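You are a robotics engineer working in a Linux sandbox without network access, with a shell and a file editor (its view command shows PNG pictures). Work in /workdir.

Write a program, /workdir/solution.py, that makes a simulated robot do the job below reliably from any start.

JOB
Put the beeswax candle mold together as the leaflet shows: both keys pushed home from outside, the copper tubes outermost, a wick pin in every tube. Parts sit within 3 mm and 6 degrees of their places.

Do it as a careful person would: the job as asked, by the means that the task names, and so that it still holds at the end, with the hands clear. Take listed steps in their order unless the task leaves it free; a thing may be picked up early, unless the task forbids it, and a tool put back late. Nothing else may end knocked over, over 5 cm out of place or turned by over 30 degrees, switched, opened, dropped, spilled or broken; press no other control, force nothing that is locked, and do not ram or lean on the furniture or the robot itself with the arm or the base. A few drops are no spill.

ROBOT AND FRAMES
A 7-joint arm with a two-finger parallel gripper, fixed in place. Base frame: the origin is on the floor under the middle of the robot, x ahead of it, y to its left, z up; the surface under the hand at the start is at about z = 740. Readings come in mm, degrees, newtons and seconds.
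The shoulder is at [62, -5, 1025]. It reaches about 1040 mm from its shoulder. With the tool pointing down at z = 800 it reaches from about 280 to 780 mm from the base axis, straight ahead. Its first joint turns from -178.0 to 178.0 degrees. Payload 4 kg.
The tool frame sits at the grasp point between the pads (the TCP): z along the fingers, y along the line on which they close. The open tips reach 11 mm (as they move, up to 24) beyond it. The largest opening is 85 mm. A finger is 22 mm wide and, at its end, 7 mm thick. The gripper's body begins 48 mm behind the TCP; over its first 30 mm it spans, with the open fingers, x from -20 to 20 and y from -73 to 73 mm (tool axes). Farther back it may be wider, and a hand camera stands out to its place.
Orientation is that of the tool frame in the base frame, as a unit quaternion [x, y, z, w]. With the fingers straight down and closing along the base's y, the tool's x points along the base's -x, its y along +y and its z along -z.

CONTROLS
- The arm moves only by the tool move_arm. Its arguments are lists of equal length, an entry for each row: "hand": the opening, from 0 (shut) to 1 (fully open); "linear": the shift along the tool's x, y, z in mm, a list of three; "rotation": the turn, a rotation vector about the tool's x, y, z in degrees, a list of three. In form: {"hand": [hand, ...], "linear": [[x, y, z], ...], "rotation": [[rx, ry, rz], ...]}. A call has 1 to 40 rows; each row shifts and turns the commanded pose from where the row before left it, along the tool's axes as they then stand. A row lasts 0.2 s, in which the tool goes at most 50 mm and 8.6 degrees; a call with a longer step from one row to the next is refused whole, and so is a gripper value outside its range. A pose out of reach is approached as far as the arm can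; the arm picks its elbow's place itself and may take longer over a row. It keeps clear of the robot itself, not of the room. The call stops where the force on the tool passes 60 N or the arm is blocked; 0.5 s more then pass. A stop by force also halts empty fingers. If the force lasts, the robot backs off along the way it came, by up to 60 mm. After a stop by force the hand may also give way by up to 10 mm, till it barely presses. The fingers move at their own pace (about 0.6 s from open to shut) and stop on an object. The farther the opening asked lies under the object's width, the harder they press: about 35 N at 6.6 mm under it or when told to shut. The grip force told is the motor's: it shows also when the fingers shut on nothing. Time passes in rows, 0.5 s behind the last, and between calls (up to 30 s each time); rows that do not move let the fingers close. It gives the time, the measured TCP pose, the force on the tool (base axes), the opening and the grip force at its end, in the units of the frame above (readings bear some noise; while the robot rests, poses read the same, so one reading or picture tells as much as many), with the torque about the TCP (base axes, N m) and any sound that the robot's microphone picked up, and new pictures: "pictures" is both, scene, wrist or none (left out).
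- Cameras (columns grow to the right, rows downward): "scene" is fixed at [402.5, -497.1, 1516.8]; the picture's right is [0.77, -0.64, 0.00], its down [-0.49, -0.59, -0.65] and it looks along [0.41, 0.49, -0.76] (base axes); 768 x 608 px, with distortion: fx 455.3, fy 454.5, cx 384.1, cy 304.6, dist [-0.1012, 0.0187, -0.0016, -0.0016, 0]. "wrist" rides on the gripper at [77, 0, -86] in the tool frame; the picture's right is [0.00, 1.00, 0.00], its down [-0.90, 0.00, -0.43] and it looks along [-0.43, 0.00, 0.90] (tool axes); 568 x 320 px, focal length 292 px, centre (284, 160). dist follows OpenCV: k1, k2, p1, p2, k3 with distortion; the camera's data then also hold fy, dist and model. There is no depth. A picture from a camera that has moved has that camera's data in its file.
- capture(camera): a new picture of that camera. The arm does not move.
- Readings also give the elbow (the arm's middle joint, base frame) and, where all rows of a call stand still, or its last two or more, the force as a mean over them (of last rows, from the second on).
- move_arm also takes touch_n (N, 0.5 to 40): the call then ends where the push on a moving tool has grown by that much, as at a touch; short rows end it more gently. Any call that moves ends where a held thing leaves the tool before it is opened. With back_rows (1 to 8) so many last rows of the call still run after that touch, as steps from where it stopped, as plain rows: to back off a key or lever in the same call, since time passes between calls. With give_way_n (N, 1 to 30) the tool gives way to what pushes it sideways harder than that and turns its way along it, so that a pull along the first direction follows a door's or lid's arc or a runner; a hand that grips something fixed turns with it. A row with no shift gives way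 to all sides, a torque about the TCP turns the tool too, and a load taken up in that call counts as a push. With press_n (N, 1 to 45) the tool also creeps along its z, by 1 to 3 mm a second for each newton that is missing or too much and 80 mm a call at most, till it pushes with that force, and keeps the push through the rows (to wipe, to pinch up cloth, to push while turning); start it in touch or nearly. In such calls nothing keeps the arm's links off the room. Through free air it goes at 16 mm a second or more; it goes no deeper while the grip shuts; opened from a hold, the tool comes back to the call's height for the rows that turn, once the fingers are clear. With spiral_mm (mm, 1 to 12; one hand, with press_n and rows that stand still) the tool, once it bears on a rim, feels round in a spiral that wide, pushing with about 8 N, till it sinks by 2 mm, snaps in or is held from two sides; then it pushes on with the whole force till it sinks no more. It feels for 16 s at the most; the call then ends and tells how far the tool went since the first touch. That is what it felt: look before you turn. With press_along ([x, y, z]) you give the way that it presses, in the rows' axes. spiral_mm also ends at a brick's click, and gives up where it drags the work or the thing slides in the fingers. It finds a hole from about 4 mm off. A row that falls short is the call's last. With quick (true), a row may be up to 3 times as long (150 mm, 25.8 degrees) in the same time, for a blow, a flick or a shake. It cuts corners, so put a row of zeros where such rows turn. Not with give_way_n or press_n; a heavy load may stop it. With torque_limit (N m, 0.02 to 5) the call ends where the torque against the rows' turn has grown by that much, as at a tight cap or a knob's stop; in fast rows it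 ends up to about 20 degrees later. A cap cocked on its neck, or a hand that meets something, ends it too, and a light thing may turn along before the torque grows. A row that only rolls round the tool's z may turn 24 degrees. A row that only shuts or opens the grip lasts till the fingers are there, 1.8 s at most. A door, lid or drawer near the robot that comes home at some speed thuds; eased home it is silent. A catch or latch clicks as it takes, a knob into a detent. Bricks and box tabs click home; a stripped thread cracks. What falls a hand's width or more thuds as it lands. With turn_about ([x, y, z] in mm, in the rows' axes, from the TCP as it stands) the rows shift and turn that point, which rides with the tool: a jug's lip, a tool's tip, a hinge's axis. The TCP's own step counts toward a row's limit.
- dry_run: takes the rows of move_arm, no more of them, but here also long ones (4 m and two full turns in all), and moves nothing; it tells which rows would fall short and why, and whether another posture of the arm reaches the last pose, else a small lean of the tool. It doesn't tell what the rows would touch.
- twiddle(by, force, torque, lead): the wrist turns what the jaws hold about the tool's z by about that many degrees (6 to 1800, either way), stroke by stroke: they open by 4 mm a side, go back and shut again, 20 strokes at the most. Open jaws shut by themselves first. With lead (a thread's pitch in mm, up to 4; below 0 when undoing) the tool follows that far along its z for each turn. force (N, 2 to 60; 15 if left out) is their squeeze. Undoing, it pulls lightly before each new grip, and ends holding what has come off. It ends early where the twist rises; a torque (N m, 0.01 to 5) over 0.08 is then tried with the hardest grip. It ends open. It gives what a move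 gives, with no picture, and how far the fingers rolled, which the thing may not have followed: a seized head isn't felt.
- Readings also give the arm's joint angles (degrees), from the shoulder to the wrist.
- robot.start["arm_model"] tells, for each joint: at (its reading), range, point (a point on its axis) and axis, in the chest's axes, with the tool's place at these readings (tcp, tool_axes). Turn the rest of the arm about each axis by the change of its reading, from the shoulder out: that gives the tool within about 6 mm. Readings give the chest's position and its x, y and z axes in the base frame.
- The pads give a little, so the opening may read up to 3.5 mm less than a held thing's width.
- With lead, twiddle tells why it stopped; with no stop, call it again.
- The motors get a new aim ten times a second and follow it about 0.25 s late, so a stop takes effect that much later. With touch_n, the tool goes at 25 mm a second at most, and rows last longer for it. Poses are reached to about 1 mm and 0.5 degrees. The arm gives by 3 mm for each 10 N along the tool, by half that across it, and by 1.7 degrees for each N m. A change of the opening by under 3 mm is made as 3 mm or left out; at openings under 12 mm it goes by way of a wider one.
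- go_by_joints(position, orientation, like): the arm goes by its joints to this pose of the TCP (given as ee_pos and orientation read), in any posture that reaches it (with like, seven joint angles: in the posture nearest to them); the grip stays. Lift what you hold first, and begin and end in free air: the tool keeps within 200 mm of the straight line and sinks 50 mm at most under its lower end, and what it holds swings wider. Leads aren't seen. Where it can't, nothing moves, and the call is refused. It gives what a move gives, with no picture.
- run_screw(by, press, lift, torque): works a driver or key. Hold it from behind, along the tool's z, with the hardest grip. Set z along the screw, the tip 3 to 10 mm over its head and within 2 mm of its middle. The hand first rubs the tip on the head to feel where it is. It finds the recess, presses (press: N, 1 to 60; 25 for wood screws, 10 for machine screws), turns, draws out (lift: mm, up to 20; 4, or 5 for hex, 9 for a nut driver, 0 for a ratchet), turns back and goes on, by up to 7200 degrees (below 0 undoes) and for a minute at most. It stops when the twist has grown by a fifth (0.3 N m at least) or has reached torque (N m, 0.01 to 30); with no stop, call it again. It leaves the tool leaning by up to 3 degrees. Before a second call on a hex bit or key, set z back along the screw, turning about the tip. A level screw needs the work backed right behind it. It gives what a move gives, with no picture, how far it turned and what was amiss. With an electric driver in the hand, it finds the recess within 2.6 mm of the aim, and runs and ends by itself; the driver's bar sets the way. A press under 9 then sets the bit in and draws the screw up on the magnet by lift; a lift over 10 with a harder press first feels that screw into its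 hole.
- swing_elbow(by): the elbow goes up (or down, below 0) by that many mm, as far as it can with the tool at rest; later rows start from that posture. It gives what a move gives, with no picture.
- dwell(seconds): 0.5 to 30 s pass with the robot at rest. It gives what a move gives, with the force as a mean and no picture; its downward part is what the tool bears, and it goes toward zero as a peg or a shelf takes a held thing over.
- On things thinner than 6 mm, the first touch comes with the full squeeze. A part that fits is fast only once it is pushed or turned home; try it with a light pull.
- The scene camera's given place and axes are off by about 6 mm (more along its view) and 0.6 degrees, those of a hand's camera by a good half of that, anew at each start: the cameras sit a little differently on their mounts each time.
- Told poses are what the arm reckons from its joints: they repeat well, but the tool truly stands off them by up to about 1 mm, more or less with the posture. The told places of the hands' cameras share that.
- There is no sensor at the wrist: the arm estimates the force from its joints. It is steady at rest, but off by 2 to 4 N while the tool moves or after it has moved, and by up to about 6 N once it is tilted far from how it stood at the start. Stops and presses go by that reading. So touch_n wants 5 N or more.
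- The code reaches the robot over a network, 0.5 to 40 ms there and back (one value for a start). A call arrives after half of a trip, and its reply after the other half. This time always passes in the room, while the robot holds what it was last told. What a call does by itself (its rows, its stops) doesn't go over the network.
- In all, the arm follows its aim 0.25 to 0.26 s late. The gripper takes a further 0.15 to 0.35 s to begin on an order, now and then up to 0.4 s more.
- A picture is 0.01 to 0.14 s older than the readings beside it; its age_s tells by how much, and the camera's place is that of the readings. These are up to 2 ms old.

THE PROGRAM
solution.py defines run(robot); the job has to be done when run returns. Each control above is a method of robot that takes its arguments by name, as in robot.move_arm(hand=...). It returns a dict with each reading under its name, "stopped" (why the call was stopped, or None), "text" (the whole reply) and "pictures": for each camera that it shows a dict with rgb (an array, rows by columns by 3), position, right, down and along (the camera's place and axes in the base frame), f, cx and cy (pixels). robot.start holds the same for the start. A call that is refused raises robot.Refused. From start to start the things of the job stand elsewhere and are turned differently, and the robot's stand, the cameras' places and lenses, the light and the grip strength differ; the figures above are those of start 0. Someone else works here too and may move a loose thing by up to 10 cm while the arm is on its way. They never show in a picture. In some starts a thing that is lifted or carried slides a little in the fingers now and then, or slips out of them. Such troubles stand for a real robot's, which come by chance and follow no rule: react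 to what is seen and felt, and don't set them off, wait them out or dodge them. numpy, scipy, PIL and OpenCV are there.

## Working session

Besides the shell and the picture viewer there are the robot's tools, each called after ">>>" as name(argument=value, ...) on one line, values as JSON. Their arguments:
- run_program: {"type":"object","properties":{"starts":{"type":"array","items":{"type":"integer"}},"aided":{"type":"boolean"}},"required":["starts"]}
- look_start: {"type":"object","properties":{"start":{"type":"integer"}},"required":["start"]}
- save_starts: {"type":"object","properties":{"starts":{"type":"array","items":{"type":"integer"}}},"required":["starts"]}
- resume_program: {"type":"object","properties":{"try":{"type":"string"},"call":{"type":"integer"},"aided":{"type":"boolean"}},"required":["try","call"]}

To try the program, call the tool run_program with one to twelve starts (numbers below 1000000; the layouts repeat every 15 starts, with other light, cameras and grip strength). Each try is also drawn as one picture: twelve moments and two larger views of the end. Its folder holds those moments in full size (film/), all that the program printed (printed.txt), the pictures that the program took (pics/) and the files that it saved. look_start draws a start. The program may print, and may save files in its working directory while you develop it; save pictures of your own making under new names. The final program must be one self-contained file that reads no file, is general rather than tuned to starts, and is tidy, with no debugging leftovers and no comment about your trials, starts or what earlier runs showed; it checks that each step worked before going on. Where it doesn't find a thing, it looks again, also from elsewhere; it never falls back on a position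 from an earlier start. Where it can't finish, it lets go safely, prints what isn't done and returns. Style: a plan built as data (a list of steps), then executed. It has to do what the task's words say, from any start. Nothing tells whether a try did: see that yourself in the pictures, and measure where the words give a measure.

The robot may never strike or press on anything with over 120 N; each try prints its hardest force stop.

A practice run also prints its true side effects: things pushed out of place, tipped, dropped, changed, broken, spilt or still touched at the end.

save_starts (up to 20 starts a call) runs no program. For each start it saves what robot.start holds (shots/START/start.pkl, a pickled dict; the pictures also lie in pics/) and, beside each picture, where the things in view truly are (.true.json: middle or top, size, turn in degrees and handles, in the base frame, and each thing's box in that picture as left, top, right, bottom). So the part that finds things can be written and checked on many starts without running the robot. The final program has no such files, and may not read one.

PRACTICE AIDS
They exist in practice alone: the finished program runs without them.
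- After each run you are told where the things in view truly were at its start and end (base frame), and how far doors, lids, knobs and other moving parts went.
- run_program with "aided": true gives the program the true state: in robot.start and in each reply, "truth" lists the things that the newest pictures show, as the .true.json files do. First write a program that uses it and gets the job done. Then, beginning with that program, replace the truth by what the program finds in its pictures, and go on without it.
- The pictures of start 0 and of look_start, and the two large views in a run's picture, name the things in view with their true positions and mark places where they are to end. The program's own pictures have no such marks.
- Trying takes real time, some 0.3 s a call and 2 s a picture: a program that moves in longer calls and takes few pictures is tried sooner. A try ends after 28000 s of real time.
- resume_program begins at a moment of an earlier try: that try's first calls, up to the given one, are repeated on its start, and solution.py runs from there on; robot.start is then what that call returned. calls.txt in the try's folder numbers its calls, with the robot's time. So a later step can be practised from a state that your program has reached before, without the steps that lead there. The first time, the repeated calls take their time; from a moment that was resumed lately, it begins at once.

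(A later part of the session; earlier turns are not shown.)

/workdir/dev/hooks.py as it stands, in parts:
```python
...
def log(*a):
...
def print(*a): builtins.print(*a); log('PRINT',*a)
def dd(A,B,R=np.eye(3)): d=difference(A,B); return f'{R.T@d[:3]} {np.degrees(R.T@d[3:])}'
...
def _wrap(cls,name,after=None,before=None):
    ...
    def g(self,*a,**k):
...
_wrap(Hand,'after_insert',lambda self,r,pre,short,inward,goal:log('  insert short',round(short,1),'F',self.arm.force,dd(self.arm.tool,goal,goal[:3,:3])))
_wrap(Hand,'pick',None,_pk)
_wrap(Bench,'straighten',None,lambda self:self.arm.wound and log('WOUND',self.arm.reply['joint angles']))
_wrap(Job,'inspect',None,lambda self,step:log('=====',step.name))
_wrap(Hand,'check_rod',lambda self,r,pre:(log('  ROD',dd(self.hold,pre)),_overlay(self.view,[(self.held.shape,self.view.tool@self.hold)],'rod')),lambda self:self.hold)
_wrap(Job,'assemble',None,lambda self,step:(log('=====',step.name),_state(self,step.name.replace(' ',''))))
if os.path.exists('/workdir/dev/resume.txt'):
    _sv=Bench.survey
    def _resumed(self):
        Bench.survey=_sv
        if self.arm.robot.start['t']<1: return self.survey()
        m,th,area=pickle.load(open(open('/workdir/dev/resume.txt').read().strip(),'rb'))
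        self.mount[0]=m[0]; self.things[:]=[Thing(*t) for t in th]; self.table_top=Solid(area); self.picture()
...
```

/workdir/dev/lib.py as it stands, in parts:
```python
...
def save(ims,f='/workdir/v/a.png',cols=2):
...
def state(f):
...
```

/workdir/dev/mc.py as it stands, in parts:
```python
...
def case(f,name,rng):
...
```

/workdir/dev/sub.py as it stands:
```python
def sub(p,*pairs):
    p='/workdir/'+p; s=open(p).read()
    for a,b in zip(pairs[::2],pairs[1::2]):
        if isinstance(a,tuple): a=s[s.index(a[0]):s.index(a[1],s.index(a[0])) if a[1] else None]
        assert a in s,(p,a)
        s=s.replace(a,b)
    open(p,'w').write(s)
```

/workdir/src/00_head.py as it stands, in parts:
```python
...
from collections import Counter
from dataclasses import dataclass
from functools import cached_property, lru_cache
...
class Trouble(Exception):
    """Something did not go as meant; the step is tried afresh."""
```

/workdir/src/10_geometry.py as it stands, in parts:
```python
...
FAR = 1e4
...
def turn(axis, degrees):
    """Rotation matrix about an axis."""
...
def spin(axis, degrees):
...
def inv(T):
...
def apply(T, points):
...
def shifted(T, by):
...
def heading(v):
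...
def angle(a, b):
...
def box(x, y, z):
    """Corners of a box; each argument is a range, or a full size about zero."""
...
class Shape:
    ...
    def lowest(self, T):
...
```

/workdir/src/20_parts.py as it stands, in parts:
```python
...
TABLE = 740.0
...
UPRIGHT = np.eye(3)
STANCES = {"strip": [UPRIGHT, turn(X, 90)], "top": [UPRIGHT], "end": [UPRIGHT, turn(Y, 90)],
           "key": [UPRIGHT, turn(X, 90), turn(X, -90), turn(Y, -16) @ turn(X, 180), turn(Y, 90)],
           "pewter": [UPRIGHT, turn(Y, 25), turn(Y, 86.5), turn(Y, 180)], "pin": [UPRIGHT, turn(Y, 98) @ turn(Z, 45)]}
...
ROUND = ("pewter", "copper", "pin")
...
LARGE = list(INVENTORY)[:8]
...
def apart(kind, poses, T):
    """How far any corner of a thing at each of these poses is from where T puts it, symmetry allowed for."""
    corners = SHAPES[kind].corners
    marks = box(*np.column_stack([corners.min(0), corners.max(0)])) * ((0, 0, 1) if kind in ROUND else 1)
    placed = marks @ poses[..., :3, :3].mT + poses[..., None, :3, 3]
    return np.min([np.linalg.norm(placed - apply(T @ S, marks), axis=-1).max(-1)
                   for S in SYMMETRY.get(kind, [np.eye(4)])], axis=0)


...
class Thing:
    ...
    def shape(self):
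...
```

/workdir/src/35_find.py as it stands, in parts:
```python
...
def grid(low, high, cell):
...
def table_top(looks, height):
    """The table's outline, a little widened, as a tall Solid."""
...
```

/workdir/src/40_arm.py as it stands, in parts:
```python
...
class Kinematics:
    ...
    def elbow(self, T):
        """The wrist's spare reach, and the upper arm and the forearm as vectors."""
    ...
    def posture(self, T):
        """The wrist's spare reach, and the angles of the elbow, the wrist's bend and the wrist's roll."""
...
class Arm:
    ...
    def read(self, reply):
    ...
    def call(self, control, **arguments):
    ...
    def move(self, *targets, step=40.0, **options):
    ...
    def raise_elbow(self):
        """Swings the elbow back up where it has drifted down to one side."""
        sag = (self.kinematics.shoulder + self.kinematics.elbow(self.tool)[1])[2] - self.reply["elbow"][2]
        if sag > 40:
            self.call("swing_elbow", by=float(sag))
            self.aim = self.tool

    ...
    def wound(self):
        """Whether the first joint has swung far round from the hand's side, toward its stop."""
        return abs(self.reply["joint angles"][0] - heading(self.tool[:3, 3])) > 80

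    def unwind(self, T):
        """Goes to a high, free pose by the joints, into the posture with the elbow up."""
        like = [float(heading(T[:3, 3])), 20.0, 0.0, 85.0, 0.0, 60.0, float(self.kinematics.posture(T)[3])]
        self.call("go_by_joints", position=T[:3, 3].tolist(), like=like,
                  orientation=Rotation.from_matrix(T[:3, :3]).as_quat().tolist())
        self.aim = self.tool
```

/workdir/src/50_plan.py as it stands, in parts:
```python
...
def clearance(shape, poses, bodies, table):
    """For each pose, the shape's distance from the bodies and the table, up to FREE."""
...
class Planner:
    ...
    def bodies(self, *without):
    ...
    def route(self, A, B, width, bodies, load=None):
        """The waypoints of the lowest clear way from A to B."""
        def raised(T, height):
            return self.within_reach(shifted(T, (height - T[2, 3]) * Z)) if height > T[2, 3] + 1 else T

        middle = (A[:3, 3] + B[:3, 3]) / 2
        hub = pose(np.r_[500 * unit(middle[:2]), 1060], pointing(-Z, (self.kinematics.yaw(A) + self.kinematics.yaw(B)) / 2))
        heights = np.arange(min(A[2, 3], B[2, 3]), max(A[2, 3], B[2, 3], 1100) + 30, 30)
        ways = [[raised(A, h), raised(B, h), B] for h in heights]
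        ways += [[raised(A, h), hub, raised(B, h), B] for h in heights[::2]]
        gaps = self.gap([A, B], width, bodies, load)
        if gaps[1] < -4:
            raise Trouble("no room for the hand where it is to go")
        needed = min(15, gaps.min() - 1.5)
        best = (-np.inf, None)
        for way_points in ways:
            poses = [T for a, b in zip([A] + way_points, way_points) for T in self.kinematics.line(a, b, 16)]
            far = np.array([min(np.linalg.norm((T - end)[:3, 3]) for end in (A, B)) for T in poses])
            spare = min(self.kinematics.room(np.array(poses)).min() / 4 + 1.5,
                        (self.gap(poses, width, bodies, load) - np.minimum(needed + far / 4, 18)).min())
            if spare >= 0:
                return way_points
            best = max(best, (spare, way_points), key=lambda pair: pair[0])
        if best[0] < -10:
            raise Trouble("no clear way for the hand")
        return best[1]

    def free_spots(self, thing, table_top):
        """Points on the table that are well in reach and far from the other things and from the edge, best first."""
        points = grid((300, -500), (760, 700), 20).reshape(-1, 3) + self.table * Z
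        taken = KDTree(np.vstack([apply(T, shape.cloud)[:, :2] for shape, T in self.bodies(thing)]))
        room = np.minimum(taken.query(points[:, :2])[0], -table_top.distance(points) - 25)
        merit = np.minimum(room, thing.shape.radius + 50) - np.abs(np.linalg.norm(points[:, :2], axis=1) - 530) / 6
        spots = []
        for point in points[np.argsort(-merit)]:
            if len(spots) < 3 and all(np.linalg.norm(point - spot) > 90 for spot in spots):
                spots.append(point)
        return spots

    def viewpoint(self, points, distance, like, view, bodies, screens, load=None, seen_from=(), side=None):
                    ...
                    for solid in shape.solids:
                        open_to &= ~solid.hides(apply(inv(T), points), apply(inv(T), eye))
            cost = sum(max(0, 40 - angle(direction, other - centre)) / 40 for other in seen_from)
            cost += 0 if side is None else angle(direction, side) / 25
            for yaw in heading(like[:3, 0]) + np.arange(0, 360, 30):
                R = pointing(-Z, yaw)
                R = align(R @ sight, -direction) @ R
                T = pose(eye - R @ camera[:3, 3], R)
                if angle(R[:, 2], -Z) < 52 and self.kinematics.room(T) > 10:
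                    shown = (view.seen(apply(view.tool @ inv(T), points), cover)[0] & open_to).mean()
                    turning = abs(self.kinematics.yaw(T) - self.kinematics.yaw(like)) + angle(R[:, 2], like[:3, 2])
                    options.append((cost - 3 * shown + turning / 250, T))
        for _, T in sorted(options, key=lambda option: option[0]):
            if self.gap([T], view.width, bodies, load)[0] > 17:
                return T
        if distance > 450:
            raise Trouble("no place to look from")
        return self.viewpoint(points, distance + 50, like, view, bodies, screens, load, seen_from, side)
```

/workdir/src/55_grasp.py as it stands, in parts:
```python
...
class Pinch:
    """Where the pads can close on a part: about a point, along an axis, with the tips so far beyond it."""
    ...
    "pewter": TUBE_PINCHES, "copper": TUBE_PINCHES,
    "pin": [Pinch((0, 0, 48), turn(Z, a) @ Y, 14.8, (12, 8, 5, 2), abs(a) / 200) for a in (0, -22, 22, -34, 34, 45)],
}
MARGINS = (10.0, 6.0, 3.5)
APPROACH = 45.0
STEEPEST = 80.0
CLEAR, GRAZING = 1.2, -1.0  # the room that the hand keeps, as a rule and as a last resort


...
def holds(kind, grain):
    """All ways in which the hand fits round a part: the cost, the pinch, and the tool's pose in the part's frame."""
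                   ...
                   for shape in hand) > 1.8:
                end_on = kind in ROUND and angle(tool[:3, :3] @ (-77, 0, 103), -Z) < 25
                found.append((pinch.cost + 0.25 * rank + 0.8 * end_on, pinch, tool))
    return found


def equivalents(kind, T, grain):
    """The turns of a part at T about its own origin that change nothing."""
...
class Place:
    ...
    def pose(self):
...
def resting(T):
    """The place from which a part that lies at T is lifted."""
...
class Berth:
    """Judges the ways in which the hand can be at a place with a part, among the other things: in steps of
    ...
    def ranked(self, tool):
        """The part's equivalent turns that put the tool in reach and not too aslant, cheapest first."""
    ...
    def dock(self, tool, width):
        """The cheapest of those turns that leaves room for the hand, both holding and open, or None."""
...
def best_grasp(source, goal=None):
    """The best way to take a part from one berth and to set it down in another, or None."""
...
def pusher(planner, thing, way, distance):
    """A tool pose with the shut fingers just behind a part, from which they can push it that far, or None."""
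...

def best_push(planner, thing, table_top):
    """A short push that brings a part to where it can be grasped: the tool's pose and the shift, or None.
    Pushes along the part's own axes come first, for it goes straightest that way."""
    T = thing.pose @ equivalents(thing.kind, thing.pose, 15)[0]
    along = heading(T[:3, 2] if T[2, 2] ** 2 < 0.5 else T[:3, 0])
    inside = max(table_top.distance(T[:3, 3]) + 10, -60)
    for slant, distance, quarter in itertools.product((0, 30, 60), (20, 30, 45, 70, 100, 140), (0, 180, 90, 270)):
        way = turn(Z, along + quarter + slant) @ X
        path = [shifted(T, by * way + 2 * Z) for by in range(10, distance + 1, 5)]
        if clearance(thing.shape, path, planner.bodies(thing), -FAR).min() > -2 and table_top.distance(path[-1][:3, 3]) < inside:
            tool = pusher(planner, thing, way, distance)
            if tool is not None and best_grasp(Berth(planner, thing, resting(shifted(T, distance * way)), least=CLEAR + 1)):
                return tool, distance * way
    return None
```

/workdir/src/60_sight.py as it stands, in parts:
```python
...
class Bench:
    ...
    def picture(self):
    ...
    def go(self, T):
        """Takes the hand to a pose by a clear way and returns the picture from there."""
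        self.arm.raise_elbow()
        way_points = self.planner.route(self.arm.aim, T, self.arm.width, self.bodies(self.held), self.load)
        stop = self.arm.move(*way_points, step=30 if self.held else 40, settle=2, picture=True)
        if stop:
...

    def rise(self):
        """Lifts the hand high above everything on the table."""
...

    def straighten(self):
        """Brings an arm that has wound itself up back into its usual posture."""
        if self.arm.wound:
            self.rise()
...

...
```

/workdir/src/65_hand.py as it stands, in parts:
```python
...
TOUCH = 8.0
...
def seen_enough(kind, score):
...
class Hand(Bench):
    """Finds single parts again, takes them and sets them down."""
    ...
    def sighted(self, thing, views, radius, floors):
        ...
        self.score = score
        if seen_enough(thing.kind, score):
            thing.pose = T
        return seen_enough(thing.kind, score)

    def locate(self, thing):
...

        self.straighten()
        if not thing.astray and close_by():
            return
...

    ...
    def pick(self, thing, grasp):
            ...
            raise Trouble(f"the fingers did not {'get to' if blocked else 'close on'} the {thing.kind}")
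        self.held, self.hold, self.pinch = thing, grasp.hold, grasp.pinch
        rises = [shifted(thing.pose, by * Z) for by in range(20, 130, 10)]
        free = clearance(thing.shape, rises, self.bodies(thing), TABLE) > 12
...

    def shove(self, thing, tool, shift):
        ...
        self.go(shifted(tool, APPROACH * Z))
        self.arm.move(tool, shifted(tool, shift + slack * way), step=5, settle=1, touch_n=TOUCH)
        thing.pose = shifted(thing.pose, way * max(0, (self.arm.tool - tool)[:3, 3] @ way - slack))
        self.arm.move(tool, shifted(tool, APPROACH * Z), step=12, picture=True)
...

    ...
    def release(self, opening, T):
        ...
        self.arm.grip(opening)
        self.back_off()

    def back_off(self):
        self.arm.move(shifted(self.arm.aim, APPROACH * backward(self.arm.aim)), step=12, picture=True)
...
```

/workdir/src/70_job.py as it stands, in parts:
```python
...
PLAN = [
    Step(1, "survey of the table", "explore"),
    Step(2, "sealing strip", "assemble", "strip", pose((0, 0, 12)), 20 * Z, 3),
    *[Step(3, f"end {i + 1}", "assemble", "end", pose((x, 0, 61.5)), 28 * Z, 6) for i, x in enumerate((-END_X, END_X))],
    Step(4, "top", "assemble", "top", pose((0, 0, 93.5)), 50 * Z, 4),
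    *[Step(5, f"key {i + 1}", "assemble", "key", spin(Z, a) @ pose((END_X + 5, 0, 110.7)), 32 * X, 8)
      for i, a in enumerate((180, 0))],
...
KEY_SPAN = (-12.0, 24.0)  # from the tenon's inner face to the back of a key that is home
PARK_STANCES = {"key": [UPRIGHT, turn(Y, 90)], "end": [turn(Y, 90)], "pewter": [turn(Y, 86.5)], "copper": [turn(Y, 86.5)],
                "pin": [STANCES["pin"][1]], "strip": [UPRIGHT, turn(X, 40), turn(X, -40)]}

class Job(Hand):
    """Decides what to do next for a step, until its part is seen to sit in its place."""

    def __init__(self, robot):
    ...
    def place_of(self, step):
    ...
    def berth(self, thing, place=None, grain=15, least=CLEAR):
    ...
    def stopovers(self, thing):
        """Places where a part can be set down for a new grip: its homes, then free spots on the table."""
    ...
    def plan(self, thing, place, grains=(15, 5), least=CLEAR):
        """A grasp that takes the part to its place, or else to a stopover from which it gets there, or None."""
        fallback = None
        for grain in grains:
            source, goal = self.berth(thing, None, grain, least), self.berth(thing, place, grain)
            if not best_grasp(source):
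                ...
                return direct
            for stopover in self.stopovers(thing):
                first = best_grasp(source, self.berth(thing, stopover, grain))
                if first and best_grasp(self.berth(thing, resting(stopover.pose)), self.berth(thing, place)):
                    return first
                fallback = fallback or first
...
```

```bash
cd /workdir; sed -n 40,80p dev/lib.py; cat dev/mc.py; ls runs/020_start85/*.pkl | tail -4; ls runs/020_start79/*.pkl | tail -4; ls runs/020_start85/pics | tail -6
```

```text
    if len(p)>=4:
        p=p[np.argsort(p[:,0])]; near=p[:3]; near=near[np.argsort(near[:,1])]; yaw=heading(near[2]-near[0])-90
        c=near.mean(0)-turn(Z,yaw)@[40,0,0]; out.append(('rack',flat(c[0],c[1],740,yaw),0))
    return out
class Fake:
    def __init__(s,d): s.start=d[0]
def state(f):
    B=Job(Fake(sv(39))); m,th,area=pickle.load(open(f,'rb')); B.mount[0]=m[0]; B.things[:]=[Thing(*t) for t in th]; B.table_top=Solid(area); return B
import json
CAM=pose((77,0,-86),Rotation.from_matrix(np.column_stack([(0,1,0),(-.903,0,-.43),(-.43,0,.903)])).as_matrix())
def picview(f,mount,width=30):
    j=json.load(open(f[:-3]+'json')); j['rgb']=np.array(Image.open(f).convert('RGB')); v=View(j,np.eye(4),width,mount); v.tool=v.told@inv(CAM); return v
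# offline: can a part that has fallen anywhere be taken again?
exec(open('/workdir/dev/lib.py').read())
def case(f,name,rng):
    B=state(f); step=[s for s in PLAN if s.name.replace(' ','')==name][0]; place=B.place_of(step)
    th=[t for t in B.things if t.kind==step.kind and t.place is None][0]; p0=th.pose[:3,3].copy()
    st={'pin':[STANCES['pin'][1]],'end':[turn(Y,90)],'top':[UPRIGHT],'strip':STANCES['strip'],'key':STANCES['key']}.get(th.kind,[turn(Y,86.5)])
    for _ in range(500):
        p=p0+rng.uniform(0,1)*(place.pose[:3,3]-p0)+rng.normal(size=3)*45; R=turn(Z,rng.uniform(0,360))@st[rng.integers(len(st))]
        for fl in (0,8,24,43.6,58):
            T=pose((*p[:2],TABLE+fl+.3-th.shape.lowest(pose(R=R))),R)
            if clearance(th.shape,T,B.bodies(th),-FAR)[0]>0: break
        else: continue
        under=lambda q:fl==0 or any(s.distance(apply(inv(U),np.array([[*q[:2],TABLE+fl-1]])))[0]<0 for s,U in B.bodies(th))
        if under(T[:3,3]) and under(apply(T,(0,0,.5*th.shape.corners[:,2].max()))) and B.table_top.distance(T[:3,3])<-25: break
    th.pose=T; return B,th,place,fl
if __name__=='__main__':
  for seed in range(int(sys.argv[1]),int(sys.argv[2])) if len(sys.argv)==3 else map(int,sys.argv[1:]):
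    rng=np.random.default_rng(seed); name=['wickpin3','tube3','key1','end2','wickpin5','tube5','key2','sealingstrip','top','tube2'][seed%10]
    fs=sorted(glob.glob(f'/workdir/runs/017*/s*_{name}.pkl')); f=fs[rng.integers(len(fs))]
    B,th,place,fl=case(f,name,rng); t0=time.time(); g=B.plan(th,place)
    r='direct' if g and g.place is place else ('via'+('' if best_grasp(B.berth(th,resting(g.place.pose)),B.berth(th,place)) else '?')) if g else 'push' if best_push(B.planner,th,B.table_top) else 'graze' if B.plan(th,place,(5,),GRAZING) else 'NONE'
    near=min(((clearance(th.shape,th.pose,[t.body],-FAR)[0],t.kind) for t in B.things if t is not th))
    print(seed,th.kind,r,'floor',fl,'near',near[1],round(near[0]),th.pose[:2,3].round(),th.pose[2,:3].round(1),round(time.time()-t0),flush=True)
runs/020_start85/s296_wickpin6.pkl
runs/020_start85/s309_wickpin2.pkl
runs/020_start85/s311_wickpin2.pkl
runs/020_start85/s313_wickpin2.pkl
runs/020_start79/s512_survey.pkl
runs/020_start79/s623_wickpin6.pkl
runs/020_start79/s733_wickpin6.pkl
runs/020_start79/s843_wickpin6.pkl
361_wrist.json
361_wrist.png
362_wrist.json
362_wrist.png
363_wrist.json
363_wrist.png
```

```bash
cd /workdir; cat > dev/t15.py <<'E'
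exec(open('/workdir/dev/lib.py').read())
B=state('runs/020_start79/s623_wickpin6.pkl'); step=[s for s in PLAN if s.name=='wick pin 6'][0]; place=B.place_of(step)
th=[t for t in B.things if t.kind=='pin' and t.place is None][0]
print(th.pose, place.pose)
src,goal=B.berth(th,None,5),B.berth(th,place,5)
from collections import defaultdict
R=defaultdict(lambda:[0,0,0,0])
for c,p,tool in holds('pin',5):
    a=round(angle(tool[:3,2],-Z)/5)*5; r=R[a]; r[0]+=1; r[1]+=bool(src.dock(tool,p.width)); r[2]+=bool(goal.ranked(tool)); r[3]+=bool(goal.dock(tool,p.width))
for a in sorted(R): print(a,R[a])
B=state('runs/020_start85/s313_wickpin2.pkl')
for t in B.things:
    if t.kind in LARGE or t.place is None: print(t.kind,t.pose[:3,3],round(heading(t.pose[:3,0])))
E
python dev/t15.py; P=runs/020_start85/pics; python dev/mont.py v/a.png 2 1.3 $P/362_wrist.png $P/363_wrist.png
```

```text
[[  -0.07    0.26   -0.96  460.  ]
 [   0.71   -0.66   -0.23 -280.  ]
 [  -0.7    -0.7    -0.14  754.54]
 [   0.      0.      0.      1.  ]] [[ -0.88  -0.48   0.   416.26]
 [  0.48  -0.88   0.   261.76]
 [  0.     0.     1.   834.5 ]
 [  0.     0.     0.     1.  ]]
0 [48, 0, 48, 48]
5 [96, 0, 96, 96]
10 [96, 0, 96, 96]
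15 [80, 0, 80, 80]
20 [80, 0, 80, 80]
25 [84, 0, 84, 84]
30 [84, 0, 84, 84]
35 [76, 0, 76, 76]
40 [84, 0, 84, 84]
45 [84, 0, 84, 84]
50 [76, 0, 76, 76]
55 [76, 0, 76, 64]
60 [84, 4, 84, 68]
65 [80, 4, 74, 46]
70 [80, 4, 74, 28]
75 [96, 4, 88, 0]
80 [96, 4, 16, 0]
85 [96, 4, 0, 0]
90 [96, 12, 0, 0]
95 [96, 16, 0, 0]
100 [96, 16, 0, 0]
105 [40, 0, 0, 0]
110 [16, 0, 0, 0]
115 [14, 0, 0, 0]
base [560.43  -3.6  752.  ] -49
leaflet [832.07 -47.62 743.53] 9
pan [834.93 413.21 741.5 ] 180
rack [ 537.3  -284.67  739.79] 1
top [560.43  -3.6  845.5 ] 131
end [638.35 -92.21 813.5 ] 131
end [482.51  85.02 813.5 ] 131
strip [560.43  -3.6  764.  ] 131
tray [536.51 334.65 739.3 ] 0
pin [ 721.74 -125.49  766.1 ] -9
```

View /workdir/v/a.png

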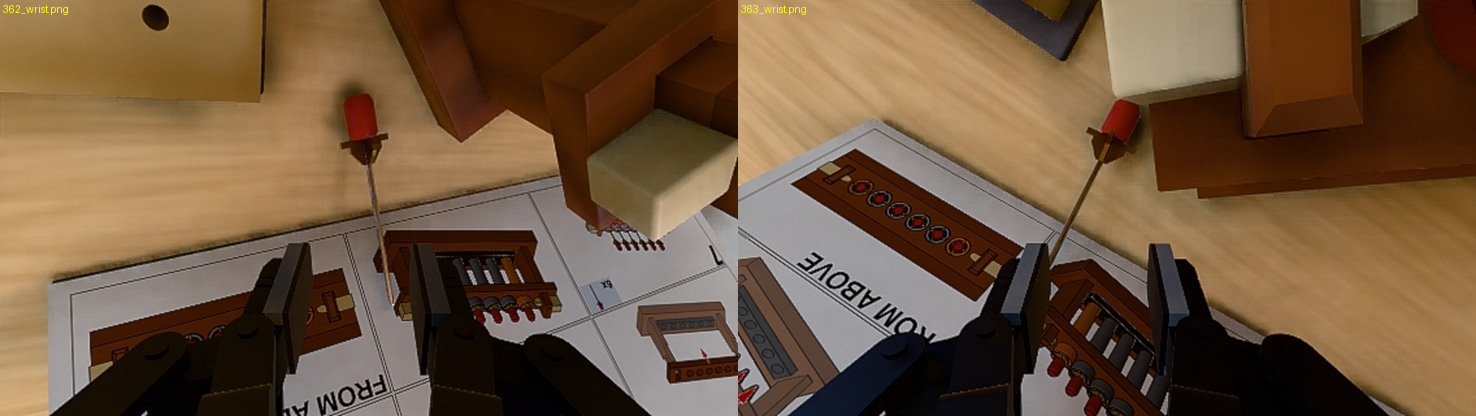

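```bash
cd /workdir; cp -r src /tmp/src_020; python - <<'E'
exec(open('dev/sub.py').read())
sub('src/40_arm.py','''        if sag > 40:
            self.call("swing_elbow", by=float(sag))''','''        if sag > 20:
            self.call("swing_elbow", by=float(min(sag, 300)))''',
('''        """Whether the first joint has swung far round''','''    def unwind'''),'''        """Whether the arm has left its usual posture, with the first joint swung far round or the wrist flipped."""
        first, *_, bend, roll = self.reply["joint angles"]
        return abs(first - heading(self.tool[:3, 3])) > 80 or bend < 0 or abs(roll - self.kinematics.posture(self.tool)[3]) > 90

''')
sub('src/50_plan.py','''        needed = min(15, gaps.min() - 1.5)
''','''        needed, leeway = min(15, gaps.min() - 1.5), min(12, *self.kinematics.room(np.array([A, B]))) - 6
''','''min(self.kinematics.room(np.array(poses)).min() / 4 + 1.5,''','''min((self.kinematics.room(np.array(poses)).min() - leeway) / 4,''',
'''                if angle(R[:, 2], -Z) < 52 and self.kinematics.room(T) > 10:''','''                room = self.kinematics.room(T)
                if angle(R[:, 2], -Z) < 52 and room > 10:''',
'''(cost - 3 * shown + turning / 250, T)''','''(cost - 3 * shown + turning / 250 + max(0, 28 - room) / 25, T)''',
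('''    def free_spots(''','''        spots = []'''),'''    def roominess(self, thing, table_top, points):
        """How good these points are for a part to lie at: well in reach, and far from the other things and the edge."""
        taken = KDTree(np.vstack([apply(T, shape.cloud)[:, :2] for shape, T in self.bodies(thing)]))
        room = np.minimum(taken.query(points[:, :2])[0], -table_top.distance(points) - 25)
        off = np.abs(np.linalg.norm(points[:, :2], axis=1) - 530)
        return np.minimum(room, thing.shape.radius + 50) - off / 6 - np.maximum(0, off - 200) / 2

    def free_spots(self, thing, table_top):
        """The roomiest points on the table, best first."""
        points = grid((300, -500), (760, 700), 20).reshape(-1, 3) + self.table * Z
        merit = self.roominess(thing, table_top, points)
''')
sub('src/55_grasp.py','''                end_on = kind in ROUND and angle(tool[:3, :3] @ (-77, 0, 103), -Z) < 25
                found.append((pinch.cost + 0.25 * rank + 0.8 * end_on, pinch, tool))''','''                end_on = (kind in ROUND) * max(0, 25 - angle(tool[:3, :3] @ CAMERA_TO_PADS, -Z))
                found.append((pinch.cost + 0.25 * rank + end_on / 2, pinch, tool))''',
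'''STEEPEST = 80.0
''','''STEEPEST = 80.0
CAMERA_TO_PADS = (-77, 0, 100)  # a part that points this way in the tool's axes does not show its pitch
''',
('''def best_push(''',''),'''def best_push(planner, thing, table_top):
    """A push that brings a part to a roomier place where it can be grasped: the tool's pose and the shift, or None.
    Short pushes along the part's own axes are preferred, for it goes straightest that way."""
    T = thing.pose @ equivalents(thing.kind, thing.pose, 15)[0]
    along = heading(T[:3, 2] if T[2, 2] ** 2 < 0.5 else T[:3, 0])
    inside = max(table_top.distance(T[:3, 3]) + 10, -60)
    slants, distances = np.array(list(itertools.product(range(0, 360, 30), (20, 30, 45, 70, 100, 140)))).T
    ways = np.array([turn(Z, along + slant) @ X for slant in slants])
    merit = planner.roominess(thing, table_top, T[:3, 3] + ways * distances[:, None]) - distances / 3 - 15 * (slants % 90 > 0)
    for way, distance in ((ways[i], distances[i]) for i in np.argsort(-merit)):
        path = [shifted(T, by * way + 2 * Z) for by in range(10, distance + 1, 5)]
        if clearance(thing.shape, path, planner.bodies(thing), -FAR).min() > -2 and table_top.distance(path[-1][:3, 3]) < inside:
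            tool = pusher(planner, thing, way, distance)
            if tool is not None and best_grasp(Berth(planner, thing, resting(shifted(T, distance * way)), least=CLEAR + 1)):
                return tool, distance * way
    return None
''')
sub('src/60_sight.py',('''        self.arm.raise_elbow()
        way_points''','''    def rise('''),'''        for _ in range(2):
            self.straighten()
            way_points = self.planner.route(self.arm.aim, T, self.arm.width, self.bodies(self.held), self.load)
            stop = self.arm.move(*way_points, step=30 if self.held else 40, settle=2, picture=True)
            if not stop:
                return self.picture()
            if not self.arm.wound:
                break
        raise Trouble(f"the arm stopped on its way: {stop}")

''','''        """Brings an arm that has wound itself up back into its usual posture."""
''','''        """Brings the arm back into its usual posture."""
        if not self.arm.wound:
            self.arm.raise_elbow()
''')
sub('src/65_hand.py','''        self.straighten()
        if not thing.astray''','''        if not thing.astray''',
'''        if seen_enough(thing.kind, score):
            thing.pose = T
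''','''        if seen_enough(thing.kind, score):
            thing.pose = shifted(T, max(0, TABLE - thing.shape.lowest(T)) * Z)
''',
'''        self.held, self.hold, self.pinch = thing, grasp.hold, grasp.pinch
''','''        self.held, self.pinch = thing, grasp.pinch
        self.hold = shifted(grasp.hold, (inv(self.arm.tool) @ tool)[:3, 3] * (1, 0, 1))
''',
'''        self.arm.move(tool, shifted(tool, shift + slack * way), step=5, settle=1, touch_n=TOUCH)
''','''        if self.arm.move(tool, step=5, touch_n=TOUCH):
            tool = shifted(self.arm.tool, 2 * Z)
        self.arm.move(tool, shifted(tool, shift + slack * way), step=5, settle=1, touch_n=TOUCH)
''')
sub('src/70_job.py','32 * X, 8)','32 * X + 1.5 * Z, 8)',
'''        self.back_off()
        self.straighten()
''','''        self.back_off()
''',
'''            for stopover in self.stopovers(thing):
                first = best''','''            for stopover in self.stopovers(thing):
                if apart(thing.kind, stopover.pose, thing.pose) < 20:
                    continue
                first = best''')
sub('dev/hooks.py','''_wrap(Hand,'pick',None,_pk)''','''_wrap(Hand,'pick',None,_pk)
_ch0=Hand.check_hold
def _grip(self,r,pre,opening):
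    j=_J[0]
    if opening<pre and opening>0: log('  grip err',dd(self.tool,self.aim,self.aim[:3,:3]),'F',self.force)
_wrap(Arm,'grip',_grip,lambda self,o:self.opening)
def _post(self,r,pre,reply):
    q=reply['joint angles']; p=self.kinematics.posture(self.tool) if hasattr(self,'kinematics') else None
    sag=(self.kinematics.shoulder+self.kinematics.elbow(self.tool)[1])[2]-reply['elbow'][2]
    with open('joints.txt','a') as f: builtins.print(_N[0],*np.round(q),*np.round(p),round(sag),round(self.kinematics.room(self.tool)),*self.tool[:3,3].round(),*self.tool[:3,2].round(2),file=f)
_wrap(Arm,'read',_post)''')
E
sed -n 28,45p src/60_sight.py; sed -n 45,70p src/60_sight.py; nproc
```

```text
    def homes(self, kind):
        """The places that the rack or the tray has for parts of a kind."""
        carrier, poses, height = HOMES.get(kind, (None, [], 0))
        return [Place(self.one(carrier), local, height * Z, height / 4) for local in poses if self.one(carrier)]

    def haunts(self, kind):
        """Poses at which parts of a kind are likely to be."""
        return [home.pose for home in self.homes(kind)]

    @property
    def load(self):
        return self.held and (self.held.shape, self.hold)

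    def picture(self):
        reply = self.arm.reply
        if "wrist" not in (reply.get("pictures") or {}):
            self.arm.follow([], settle=1, picture=True)
        self.view = View(self.arm.reply["pictures"]["wrist"], self.arm.tool, self.arm.width, self.mount)
        self.view = View(self.arm.reply["pictures"]["wrist"], self.arm.tool, self.arm.width, self.mount)
        return self.view

    def go(self, T):
        """Takes the hand to a pose by a clear way and returns the picture from there."""
        for _ in range(2):
            self.straighten()
            way_points = self.planner.route(self.arm.aim, T, self.arm.width, self.bodies(self.held), self.load)
            stop = self.arm.move(*way_points, step=30 if self.held else 40, settle=2, picture=True)
            if not stop:
                return self.picture()
            if not self.arm.wound:
                break
        raise Trouble(f"the arm stopped on its way: {stop}")

    def rise(self):
        """Lifts the hand high above everything on the table."""
        self.arm.move(self.planner.within_reach(shifted(self.arm.aim, max(0, HIGH - self.arm.aim[2, 3]) * Z)))

    def straighten(self):
        """Brings the arm back into its usual posture."""
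        if not self.arm.wound:
            self.arm.raise_elbow()
        if self.arm.wound:
            self.rise()
            self.arm.unwind(pose((*500 * unit(self.arm.aim[:2, 3]), HIGH), pointing(-Z, heading(self.arm.aim[:3, 3]))))
2
```

```bash
cd /workdir; cat > dev/t16.py <<'E'
exec(open('/workdir/dev/lib.py').read())
for f in ('s197_key1','s258_key1'):
    B=state(f'runs/020_start76/{f}.pkl'); step=[s for s in PLAN if s.name=='key 1'][0]; place=B.place_of(step)
    th=[t for t in B.things if t.kind=='key' and t.place is None][0]
    for _ in range(4):
        t0=time.time(); g=B.plan(th,place)
        if g: print('grasp',g.cost,g.place.pose[:3,3],time.time()-t0); break
        p=best_push(B.planner,th,B.table_top); print(th.pose[:3,3],'push',p and p[1],p and p[0][:3,2],time.time()-t0)
        if not p: break
        th.pose=shifted(th.pose,p[1])
print([(t.kind,t.pose[:3,3].round()) for t in B.things if t.kind in('pan','tray','leaflet','base')])
E
python dev/t16.py & python dev/mc.py 0 20; wait; cat dev/t10.py
```

```text
0 pin push floor 58 near rack 0 [ 654. -109.] [-0.7  0.7 -0.1] 7
1 pewter direct floor 0 near pewter 18 [708. -24.] [-1.   0.   0.1] 1
2 key direct floor 0 near base 25 [574. 322.] [0. 0. 1.] 1
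3 end via floor 0 near tray 2 [652. 323.] [-1.  0.  0.] 1
[797.32 434.   749.4 ] push [-136.06  -32.98    0.  ] [ 0.56  0.14 -0.82] 4.732665538787842
[661.26 401.01 749.4 ] push [-50.67 -48.3    0.  ] [ 0.1   0.1  -0.99] 3.0876553058624268
[610.59 352.72 749.4 ] push [-19.44  -4.71   0.  ] [ 0.  0. -1.] 4.24457049369812
grasp 7.411512012353734 [500. 300. 764.] 5.049651145935059
[760.89 427.4  748.92] push [-117.12  -76.7     0.  ] [ 0.35  0.23 -0.91] 1.75508451461792
[643.77 350.71 748.92] push [-19.97  -1.12   0.  ] [ 0.  0. -1.] 3.476442575454712
[623.8  349.58 748.92] push [-19.97  -1.12   0.  ] [ 0.  0. -1.] 3.6823267936706543
[603.83 348.46 748.92] push [-19.97  -1.12   0.  ] [ 0.  0. -1.] 4.299830436706543
[('base', array([601., 202., 752.])), ('leaflet', array([932., 217., 742.])), ('pan', array([884., 612., 742.])), ('tray', array([585., 535., 740.]))]
4 pin via? floor 0 near base 25 [ 755. -108.] [-0.7  0.7 -0.1] 49
5 pewter via floor 0 near rack 9 [ 788. -363.] [-1.   0.   0.1] 26
6 key via floor 0 near tray 22 [340. 382.] [ 0. -1.  0.] 1
7 strip push floor 24 near base 0 [594. 157.] [0. 1. 0.] 5
8 top direct floor 43.6 near tray 19 [605. 326.] [0. 0. 1.] 3
9 pewter via floor 0 near pewter 8 [682. -37.] [-1.   0.   0.1] 6
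10 pin via floor 0 near base 3 [661.  69.] [-0.7  0.7 -0.1] 3
11 pewter via floor 58 near rack 0 [ 593. -322.] [-1.   0.   0.1] 2
12 key push floor 24 near base 0 [515. 108.] [0. 1. 0.] 20
13 end via? floor 0 near base 2 [421. 210.] [-1.  0.  0.] 8
14 pin via? floor 0 near rack 25 [671. -88.] [-0.7  0.7 -0.1] 47
15 pewter direct floor 43.6 near rack 0 [ 509. -192.] [-1.   0.   0.1] 2
16 key via floor 0 near base 25 [676. 191.] [ 0. -1.  0.] 2
17 strip direct floor 24 near base 0 [638. 108.] [0. 0. 1.] 0
18 top direct floor 0 near base 7 [632. 273.] [0. 0. 1.] 1
19 pewter direct floor 0 near base 25 [528. -88.] [-1.   0.   0.1] 1
__name__='x'; exec(open('/workdir/dev/t5.py').read())
def show(B,th,g):
    K=B.arm.kinematics; a=th.pose@g.take.twist@inv(g.hold); d=B.berth(th,g.place,5).dock(inv(g.hold),g.pinch.width) or B.berth(th,g.place).dock(inv(g.hold),g.pinch.width); b=g.place.pose@d.twist@inv(g.hold)
    return f'cost {g.cost:.1f} at {g.pinch.centre} tilt {angle(a[:3,2],-Z):.0f}/{angle(b[:3,2],-Z):.0f} room {K.room(a):.0f}/{K.room(b):.0f} -> {g.place.carrier and g.place.carrier.kind}'
seed=int(sys.argv[1])
for s in map(int,sys.argv[2:]):
    fs=sorted(glob.glob(f'runs/*_start{s}/s*_sealingstrip.pkl')); B=state(fs[0]) if s>44 else load(s)[0]; base=B.one('base'); rng=np.random.default_rng(seed*100+s); out=[]; T0=time.time()
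    if seed:
        for t in B.things: t.pose=shifted(t.pose,rng.normal(size=3)*(1,1,0)*(2.5 if t.kind=='pin' else 1.2))
    todo=[st for st in PLAN if st.kind]; fails=0
    while todo and fails<3:
        st=todo.pop(0); pl=B.place_of(st); th=B.choose(st.kind,pl); t0=time.time(); ok=False
        for hop in range(4):
            g=B.plan(th,pl); dt=time.time()-t0; t0=time.time()
            if not g:
                p=best_push(B.planner,th,B.table_top); out.append(f"  {st.name:13} {dt:.0f}s {'PUSH' if p else 'NONE'} {th.pose[:3,3].round()} {p and p[1].round()} {time.time()-t0:.0f}s")
                if p: th.pose=shifted(th.pose,p[1]); continue
                g=B.plan(th,pl,(5,),GRAZING); out.append(f'   grazing {bool(g)}')
                if not g: break
            if g.cost>11 or g.place is not pl and hop: out.append(f'  {st.name:13} {dt:.0f}s {th.pose[:3,3].round()} {show(B,th,g)}')
            if g.place is pl: ok=True; break
            th.pose=g.place.pose
        if ok: th.place=st.local; th.pose=pl.pose
        else: fails+=1; todo.insert(sum(o.stage==st.stage for o in todo),st)
    print('start',s,'FAIL' if todo else 'ok',round(time.time()-T0),'s',*['\n'+o for o in out],flush=True)
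```

```bash
cd /workdir; python - <<'E'
exec(open('dev/sub.py').read())
sub('src/55_grasp.py','''for a in (0, -22, 22, -34, 34, 45)],''','''for a in (0, -22, 22, -34, 34, 45)]
    + [Pinch((0, 0, 42), turn(Z, 45) @ Y, 14.8, (0, -2), 1.2)],''')
sub('src/70_job.py',('PARK_STANCES = {','\n\nclass Job'),'''PARK_STANCES = {"key": STANCES["key"], "end": [turn(Y, 90)], "pewter": [turn(Y, 86.5)], "copper": [turn(Y, 86.5)],
                "pin": [STANCES["pin"][1]], "strip": [UPRIGHT, turn(X, 40), turn(X, -40)]}
''')
sub('src/20_parts.py','''[UPRIGHT, turn(X, 90), turn(X, -90), turn(Y, -16) @ turn(X, 180), turn(Y, 90)]''','''[UPRIGHT, turn(Y, 90), turn(X, 90), turn(X, -90), turn(Y, -16) @ turn(X, 180)]''')
E
grep -n 'STANCES' src/3*.py; python dev/t15.py | head -34 | tail -26; python dev/t16.py & python dev/mc.py 0 4 10 14 20 24 30 34 12 22 26; wait
```

```text
src/35_find.py:133:    for stance in STANCES.get(kind, [UPRIGHT]):
src/35_find.py:177:    corners, free = SHAPES[kind].corners, kind in STANCES
src/35_find.py:192:    belief = stiffness((8, 8, 3), 10) if kind in STANCES else LEVEL
src/35_find.py:203:            in_range = kind not in STANCES or np.linalg.norm(T[:2, 3]) < RANGE
5 [104, 0, 104, 104]
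10 [104, 0, 104, 104]
15 [88, 0, 88, 88]
20 [88, 0, 88, 88]
25 [92, 0, 92, 92]
30 [92, 0, 92, 92]
35 [84, 0, 84, 84]
40 [92, 0, 92, 92]
45 [92, 0, 92, 92]
50 [84, 4, 84, 84]
55 [80, 4, 80, 68]
60 [88, 8, 88, 72]
65 [80, 4, 74, 46]
70 [80, 4, 74, 28]
75 [96, 4, 88, 0]
80 [96, 4, 16, 0]
85 [96, 4, 0, 0]
90 [96, 12, 0, 0]
95 [96, 16, 0, 0]
100 [96, 16, 0, 0]
105 [40, 0, 0, 0]
110 [16, 0, 0, 0]
115 [14, 0, 0, 0]
base [560.43  -3.6  752.  ] -49
leaflet [832.07 -47.62 743.53] 9
pan [834.93 413.21 741.5 ] 180
0 pin push floor 58 near rack 0 [ 654. -109.] [-0.7  0.7 -0.1] 7
grasp 7.562484672764047 [500. 300. 749.] 10.132905960083008
grasp 3.8292957696252072 [500. 300. 749.] 9.670980453491211
[('base', array([601., 202., 752.])), ('leaflet', array([932., 217., 742.])), ('pan', array([884., 612., 742.])), ('tray', array([585., 535., 740.]))]
4 pin via? floor 0 near base 25 [ 755. -108.] [-0.7  0.7 -0.1] 54
10 pin via floor 0 near base 3 [661.  69.] [-0.7  0.7 -0.1] 4
14 pin via? floor 0 near rack 25 [671. -88.] [-0.7  0.7 -0.1] 47
20 pin via floor 0 near base 25 [623.  75.] [-0.7  0.7 -0.1] 3
24 pin via floor 0 near base 25 [598. 142.] [-0.7  0.7 -0.1] 3
30 pin via? floor 0 near rack 3 [ 678. -124.] [-0.7  0.7 -0.1] 41
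34 pin via? floor 0 near base 14 [716.  64.] [-0.7  0.7 -0.1] 29
12 key via? floor 0 near base 12 [424. 128.] [0. 1. 0.] 19
22 key via floor 0 near base 25 [468. 312.] [-1.  0.  0.] 12
26 key via? floor 0 near key 11 [483. 319.] [ 0. -1.  0.] 19
```

```bash
cd /workdir; cat > dev/t17.py <<'E'
__name__='x'; exec(open('/workdir/dev/mc.py').read())
for seed in map(int,sys.argv[1:]):
    rng=np.random.default_rng(seed); name=['wickpin3','tube3','key1','end2','wickpin5','tube5','key2','sealingstrip','top','tube2'][seed%10]
    fs=sorted(glob.glob(f'/workdir/runs/017*/s*_{name}.pkl')); f=fs[rng.integers(len(fs))]
    B,th,place,fl=case(f,name,rng); print(seed,f,place.pose[:3,3],th.pose[:3,3],th.pose[:3,2])
    src=B.berth(th,None,5); goal=B.berth(th,place,5)
    print('src',sorted({round(angle(t[:3,2],-Z)) for c,p,t in holds('pin',5) if src.dock(t,p.width)}))
    print('goal',sorted({round(angle(t[:3,2],-Z)) for c,p,t in holds('pin',5) if abs(abs(p.axis[0])-.707)<.01 and goal.dock(t,p.width)}))
    for s in B.stopovers(th):
        print(s.pose[:2,3],s.pose[:2,2],bool(best_grasp(src,B.berth(th,s,5))),bool(best_grasp(B.berth(th,resting(s.pose)),B.berth(th,place))),bool(best_grasp(B.berth(th,resting(s.pose),5),goal)),end=' | ')
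    print()
E
python dev/t17.py 4 > /tmp/a.txt & python dev/t17.py 30; wait; cat /tmp/a.txt
```

```text
30 /workdir/runs/017_start51/s259_wickpin3.pkl [527.56  80.71 834.5 ] [ 677.83 -123.87  754.84] [-0.    0.99 -0.14]
src [80, 85, 90, 95, 100]
goal [0, 5, 10, 15, 20, 25, 30, 35, 40, 45, 50, 55]
[520. -40.] [-0.99  0.08] True False False | [520. -40.] [-0.64  0.75] False False False | [520. -40.] [-0.75 -0.64] True False False | [520. -40.] [0.08 0.99] False False False | [520. -40.] [-0.08 -0.99] True False False | [520. -40.] [0.75 0.64] True False False | [520. -40.] [ 0.64 -0.75] True False False | [520. -40.] [ 0.99 -0.08] True False False | [480. 200.] [-0.91 -0.38] True False False | [480. 200.] [-0.92  0.38] True False False | [480. 200.] [-0.38 -0.92] False False False | [480. 200.] [-0.38  0.91] True False False | [480. 200.] [ 0.38 -0.91] False False False | [480. 200.] [0.38 0.92] True False False | [480. 200.] [ 0.92 -0.38] True False False | [480. 200.] [0.91 0.38] True False False | [620. -40.] [-0.99  0.06] True False False | [620. -40.] [-0.65  0.74] False False False | [620. -40.] [-0.74 -0.65] True False False | [620. -40.] [0.06 0.99] False False False | [620. -40.] [-0.06 -0.99] True False False | [620. -40.] [0.74 0.65] True False False | [620. -40.] [ 0.65 -0.74] True False False | [620. -40.] [ 0.99 -0.06] True False False | 
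4 /workdir/runs/017_start54/s356_wickpin5.pkl [652.29  78.5  834.5 ] [ 754.98 -108.13  754.84] [-0.71  0.69 -0.14]
src [70, 75, 80, 85, 90, 95, 100]
goal [0, 5, 10, 15, 20, 25, 30, 35, 40, 45, 50, 55]
[520. -80.] [-0.98  0.15] True False False | [520. -80.] [-0.59  0.8 ] True False False | [520. -80.] [-0.8  -0.59] True False False | [520. -80.] [0.15 0.98] True False False | [520. -80.] [-0.15 -0.98] True False False | [520. -80.] [0.8  0.59] True False False | [520. -80.] [ 0.59 -0.8 ] True False False | [520. -80.] [ 0.98 -0.15] True False False | [620. -80.] [-0.98  0.13] True False False | [620. -80.] [-0.6   0.78] True False False | [620. -80.] [-0.78 -0.6 ] True False False | [620. -80.] [0.13 0.98] True False False | [620. -80.] [-0.13 -0.98] True False False | [620. -80.] [0.78 0.6 ] True False False | [620. -80.] [ 0.6  -0.78] True False False | [620. -80.] [ 0.98 -0.13] True False False | [720. -80.] [-0.98  0.11] True False False | [720. -80.] [-0.62  0.77] True False False | [720. -80.] [-0.77 -0.62] True False False | [720. -80.] [0.11 0.98] True False False | [720. -80.] [-0.11 -0.98] True False False | [720. -80.] [0.77 0.62] True False False | [720. -80.] [ 0.62 -0.77] True False False | [720. -80.] [ 0.98 -0.11] True False False | 
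```

```bash
cd /workdir; grep -n 'apart(' src/*.py | cut -c1-170; python - <<'E'
exec(open('dev/sub.py').read())
sub('src/20_parts.py','''    marks = box(*np.column_stack([corners.min(0), corners.max(0)])) * ((0, 0, 1) if kind in ROUND else 1)
''','''    girth = 0.5 if kind == "pin" else kind not in ROUND
    marks = box(*np.column_stack([corners.min(0), corners.max(0)])) * (girth, girth, 1)
''')
sub('src/00_head.py','import dataclass','import dataclass, replace')
sub('src/70_job.py','''        fallback = None
        for grain in grains:''','''        fallback = None
        askew = [replace(place, local=place.local @ spin(Z, a)) for a in (45, 25, -25) if thing.kind == "pin"]
        for grain in grains:''','''for stopover in self.stopovers(thing):
                if apart''','''for stopover in itertools.chain(askew, self.stopovers(thing)):
                if apart''','''or else to a stopover from which it gets there, or None."""''','''or else to a stopover from which it gets there, or None.
        A pin may also stop over in its own tube, turned askew."""''')
E
cat > dev/t18.py <<'E'
__name__='x'; exec(open('/workdir/dev/mc.py').read())
for seed in map(int,sys.argv[1:]):
    rng=np.random.default_rng(seed); name=['wickpin3','wickpin6','wickpin1','end2','wickpin5'][seed%5]
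    fs=sorted(glob.glob(f'/workdir/runs/0*/s*_{name}.pkl')); fs=[f for f in fs if f>'/workdir/runs/017' and 'start79/s[6-9]' not in f]; f=fs[rng.integers(len(fs))]
    try: B,th,place,fl=case(f,name,rng)
    except IndexError: continue
    out=[]; t0=time.time()
    for hop in range(5):
        g=B.plan(th,place)
        if not g:
            p=best_push(B.planner,th,B.table_top); out.append('push' if p else 'NONE')
            if not p: break
            th.pose=shifted(th.pose,p[1]); continue
        out.append(f"{'direct' if g.place is place else g.place.carrier and 'askew' or 'table'}({angle(inv(g.hold)[:3,2],-Z):.0f})")
        if g.place is place: break
        th.pose=g.place.pose
    print(seed,f[14:],out,round(time.time()-t0),flush=True)
E
python dev/t18.py 0 1 2 4 5 6 7 9 10 11 > /tmp/a.txt & python dev/t18.py 12 14 15 16 17 19 20 21 22 24; wait; cat /tmp/a.txt
```

```text
src/20_parts.py:99:def apart(kind, poses, T):
src/35_find.py:150:def best_apart(kind, scores, poses, count):
src/35_find.py:155:        poses = poses[apart(kind, poses, poses[0]) > 8]
src/35_find.py:172:    return any(apart(kind, T, U) < 20 or buried(shape, T, [(shape, U)]) > 0.05 for U in others)
src/35_find.py:195:    queue = best_apart(kind, likeness(shape, queue, looks), queue, 300)
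src/65_hand.py:40:        if score < 0.7 or apart(thing.kind, T, thing.pose) > 4:
src/65_hand.py:88:        if not seen_enough(thing.kind, 1.6 * score) or apart(thing.kind, T, thing.pose) > 4:
src/70_job.py:65:        near = (thing for thing in things if apart(kind, thing.pose, place.pose) < 25)
src/70_job.py:93:                if apart(thing.kind, stopover.pose, thing.pose) < 20:
src/70_job.py:165:        if apart(thing.kind, thing.pose, place.pose) > 5:
12 019_start65/s127_wickpin1.pkl ['NONE'] 124
14 017_start52/s313_wickpin5.pkl ['table(90)', 'direct(60)'] 2
15 020_start85/s255_wickpin3.pkl ['NONE'] 53
16 020_start75/s304_wickpin6.pkl ['table(90)', 'direct(45)'] 7
17 020_start77/s304_wickpin1.pkl ['direct(60)'] 0
19 018_start68/s359_wickpin5.pkl ['push', 'direct(60)'] 61
20 020_start79/s450_wickpin3.pkl ['NONE'] 85
21 018_start65/s702_wickpin6.pkl ['table(90)', 'direct(45)'] 5
22 020_start77/s304_wickpin1.pkl ['direct(60)'] 0
24 017_start58/s379_wickpin5.pkl ['direct(75)'] 0
0 020_start79/s450_wickpin3.pkl ['NONE'] 65
1 019_start65/s000_wickpin6.pkl ['table(90)', 'direct(45)'] 5
2 020_start79/s405_wickpin1.pkl ['table(90)', 'direct(60)'] 3
4 020_start77/s408_wickpin5.pkl ['NONE'] 63
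5 020_start75/s264_wickpin3.pkl ['NONE'] 123
6 018_start68/s372_wickpin6.pkl ['direct(60)'] 1
7 020_start85/s225_wickpin1.pkl ['NONE'] 84
9 018_start65/s343_wickpin5.pkl ['push', 'askew(60)', 'direct(0)'] 15
10 020_start77/s380_wickpin3.pkl ['push', 'direct(60)'] 3
11 017_start54/s369_wickpin6.pkl ['push', 'table(90)', 'table(90)', 'askew(60)', 'direct(0)'] 80
```

```bash
cd /workdir; sed -i 's/    out=\[\]; t0=time.time()/    out=[th.pose[:3,3].round(),th.pose[:3,2].round(1),fl,min(((round(clearance(th.shape,th.pose,[t.body],-FAR)[0]),t.kind) for t in B.things if t is not th and t.kind!="pin"))]; t0=time.time(); B.things[:]=[t for t in B.things if t is th or t.kind!="pin" or t.place is not None]/' dev/t18.py; python dev/t18.py 0 4 5 7 > /tmp/a.txt & python dev/t18.py 12 15 20; wait; cat /tmp/a.txt
```

```text
12 019_start65/s127_wickpin1.pkl [array([432., 249., 779.]), array([ 0.1, -1. , -0.1]), 24, (0, 'base'), 'NONE'] 104
15 020_start85/s255_wickpin3.pkl [array([ 490., -101.,  755.]), array([ 0.6,  0.8, -0.1]), 0, (16, 'base'), 'NONE'] 48
20 020_start79/s450_wickpin3.pkl [array([610., 113., 755.]), array([ 0.9,  0.4, -0.1]), 0, (7, 'base'), 'NONE'] 85
0 020_start79/s450_wickpin3.pkl [array([593.,  61., 755.]), array([ 0.8, -0.5, -0.1]), 0, (1, 'rack'), 'NONE'] 60
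4 020_start77/s408_wickpin5.pkl [array([709.,   4., 755.]), array([-0.7,  0.7, -0.1]), 0, (11, 'base'), 'NONE'] 65
5 020_start75/s264_wickpin3.pkl [array([615.,  67., 779.]), array([-0.7,  0.7, -0.1]), 24, (0, 'base'), 'NONE'] 115
7 020_start85/s225_wickpin1.pkl [array([502., -26., 755.]), array([ 0.7, -0.7, -0.1]), 0, (1, 'base'), 'NONE'] 77
```

```bash
cd /workdir; cat > dev/t19.py <<'E'
__name__='x'; exec(open('/workdir/dev/mc.py').read())
ims=[]
for seed in map(int,sys.argv[1:]):
    rng=np.random.default_rng(seed); name=['wickpin3','wickpin6','wickpin1','end2','wickpin5'][seed%5]
    fs=sorted(glob.glob(f'/workdir/runs/0*/s*_{name}.pkl')); fs=[f for f in fs if f>'/workdir/runs/017' and 'start79/s[6-9]' not in f]; f=fs[rng.integers(len(fs))]
    B,th,place,fl=case(f,name,rng); B.things[:]=[t for t in B.things if t is th or t.kind!="pin" or t.place is not None]
    im=np.full((400,400,3),255,np.uint8); c=th.pose[:2,3]
    for t in B.things:
        for s in t.shape.solids:
            p=(apply(t.pose,s.corners)[:,:2]-c)[:,::-1]*-1+200
            cv2.polylines(im,[cv2.convexHull(p.astype(np.int32))],True,(255,0,0) if t is th else (0,0,0),1)
    cv2.putText(im,str(seed),(5,20),0,.7,(0,0,255),2); ims.append(im)
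save(ims,cols=4)
E
python dev/t19.py 0 4 5 7 12 15 20
```

```text
(no output)
```

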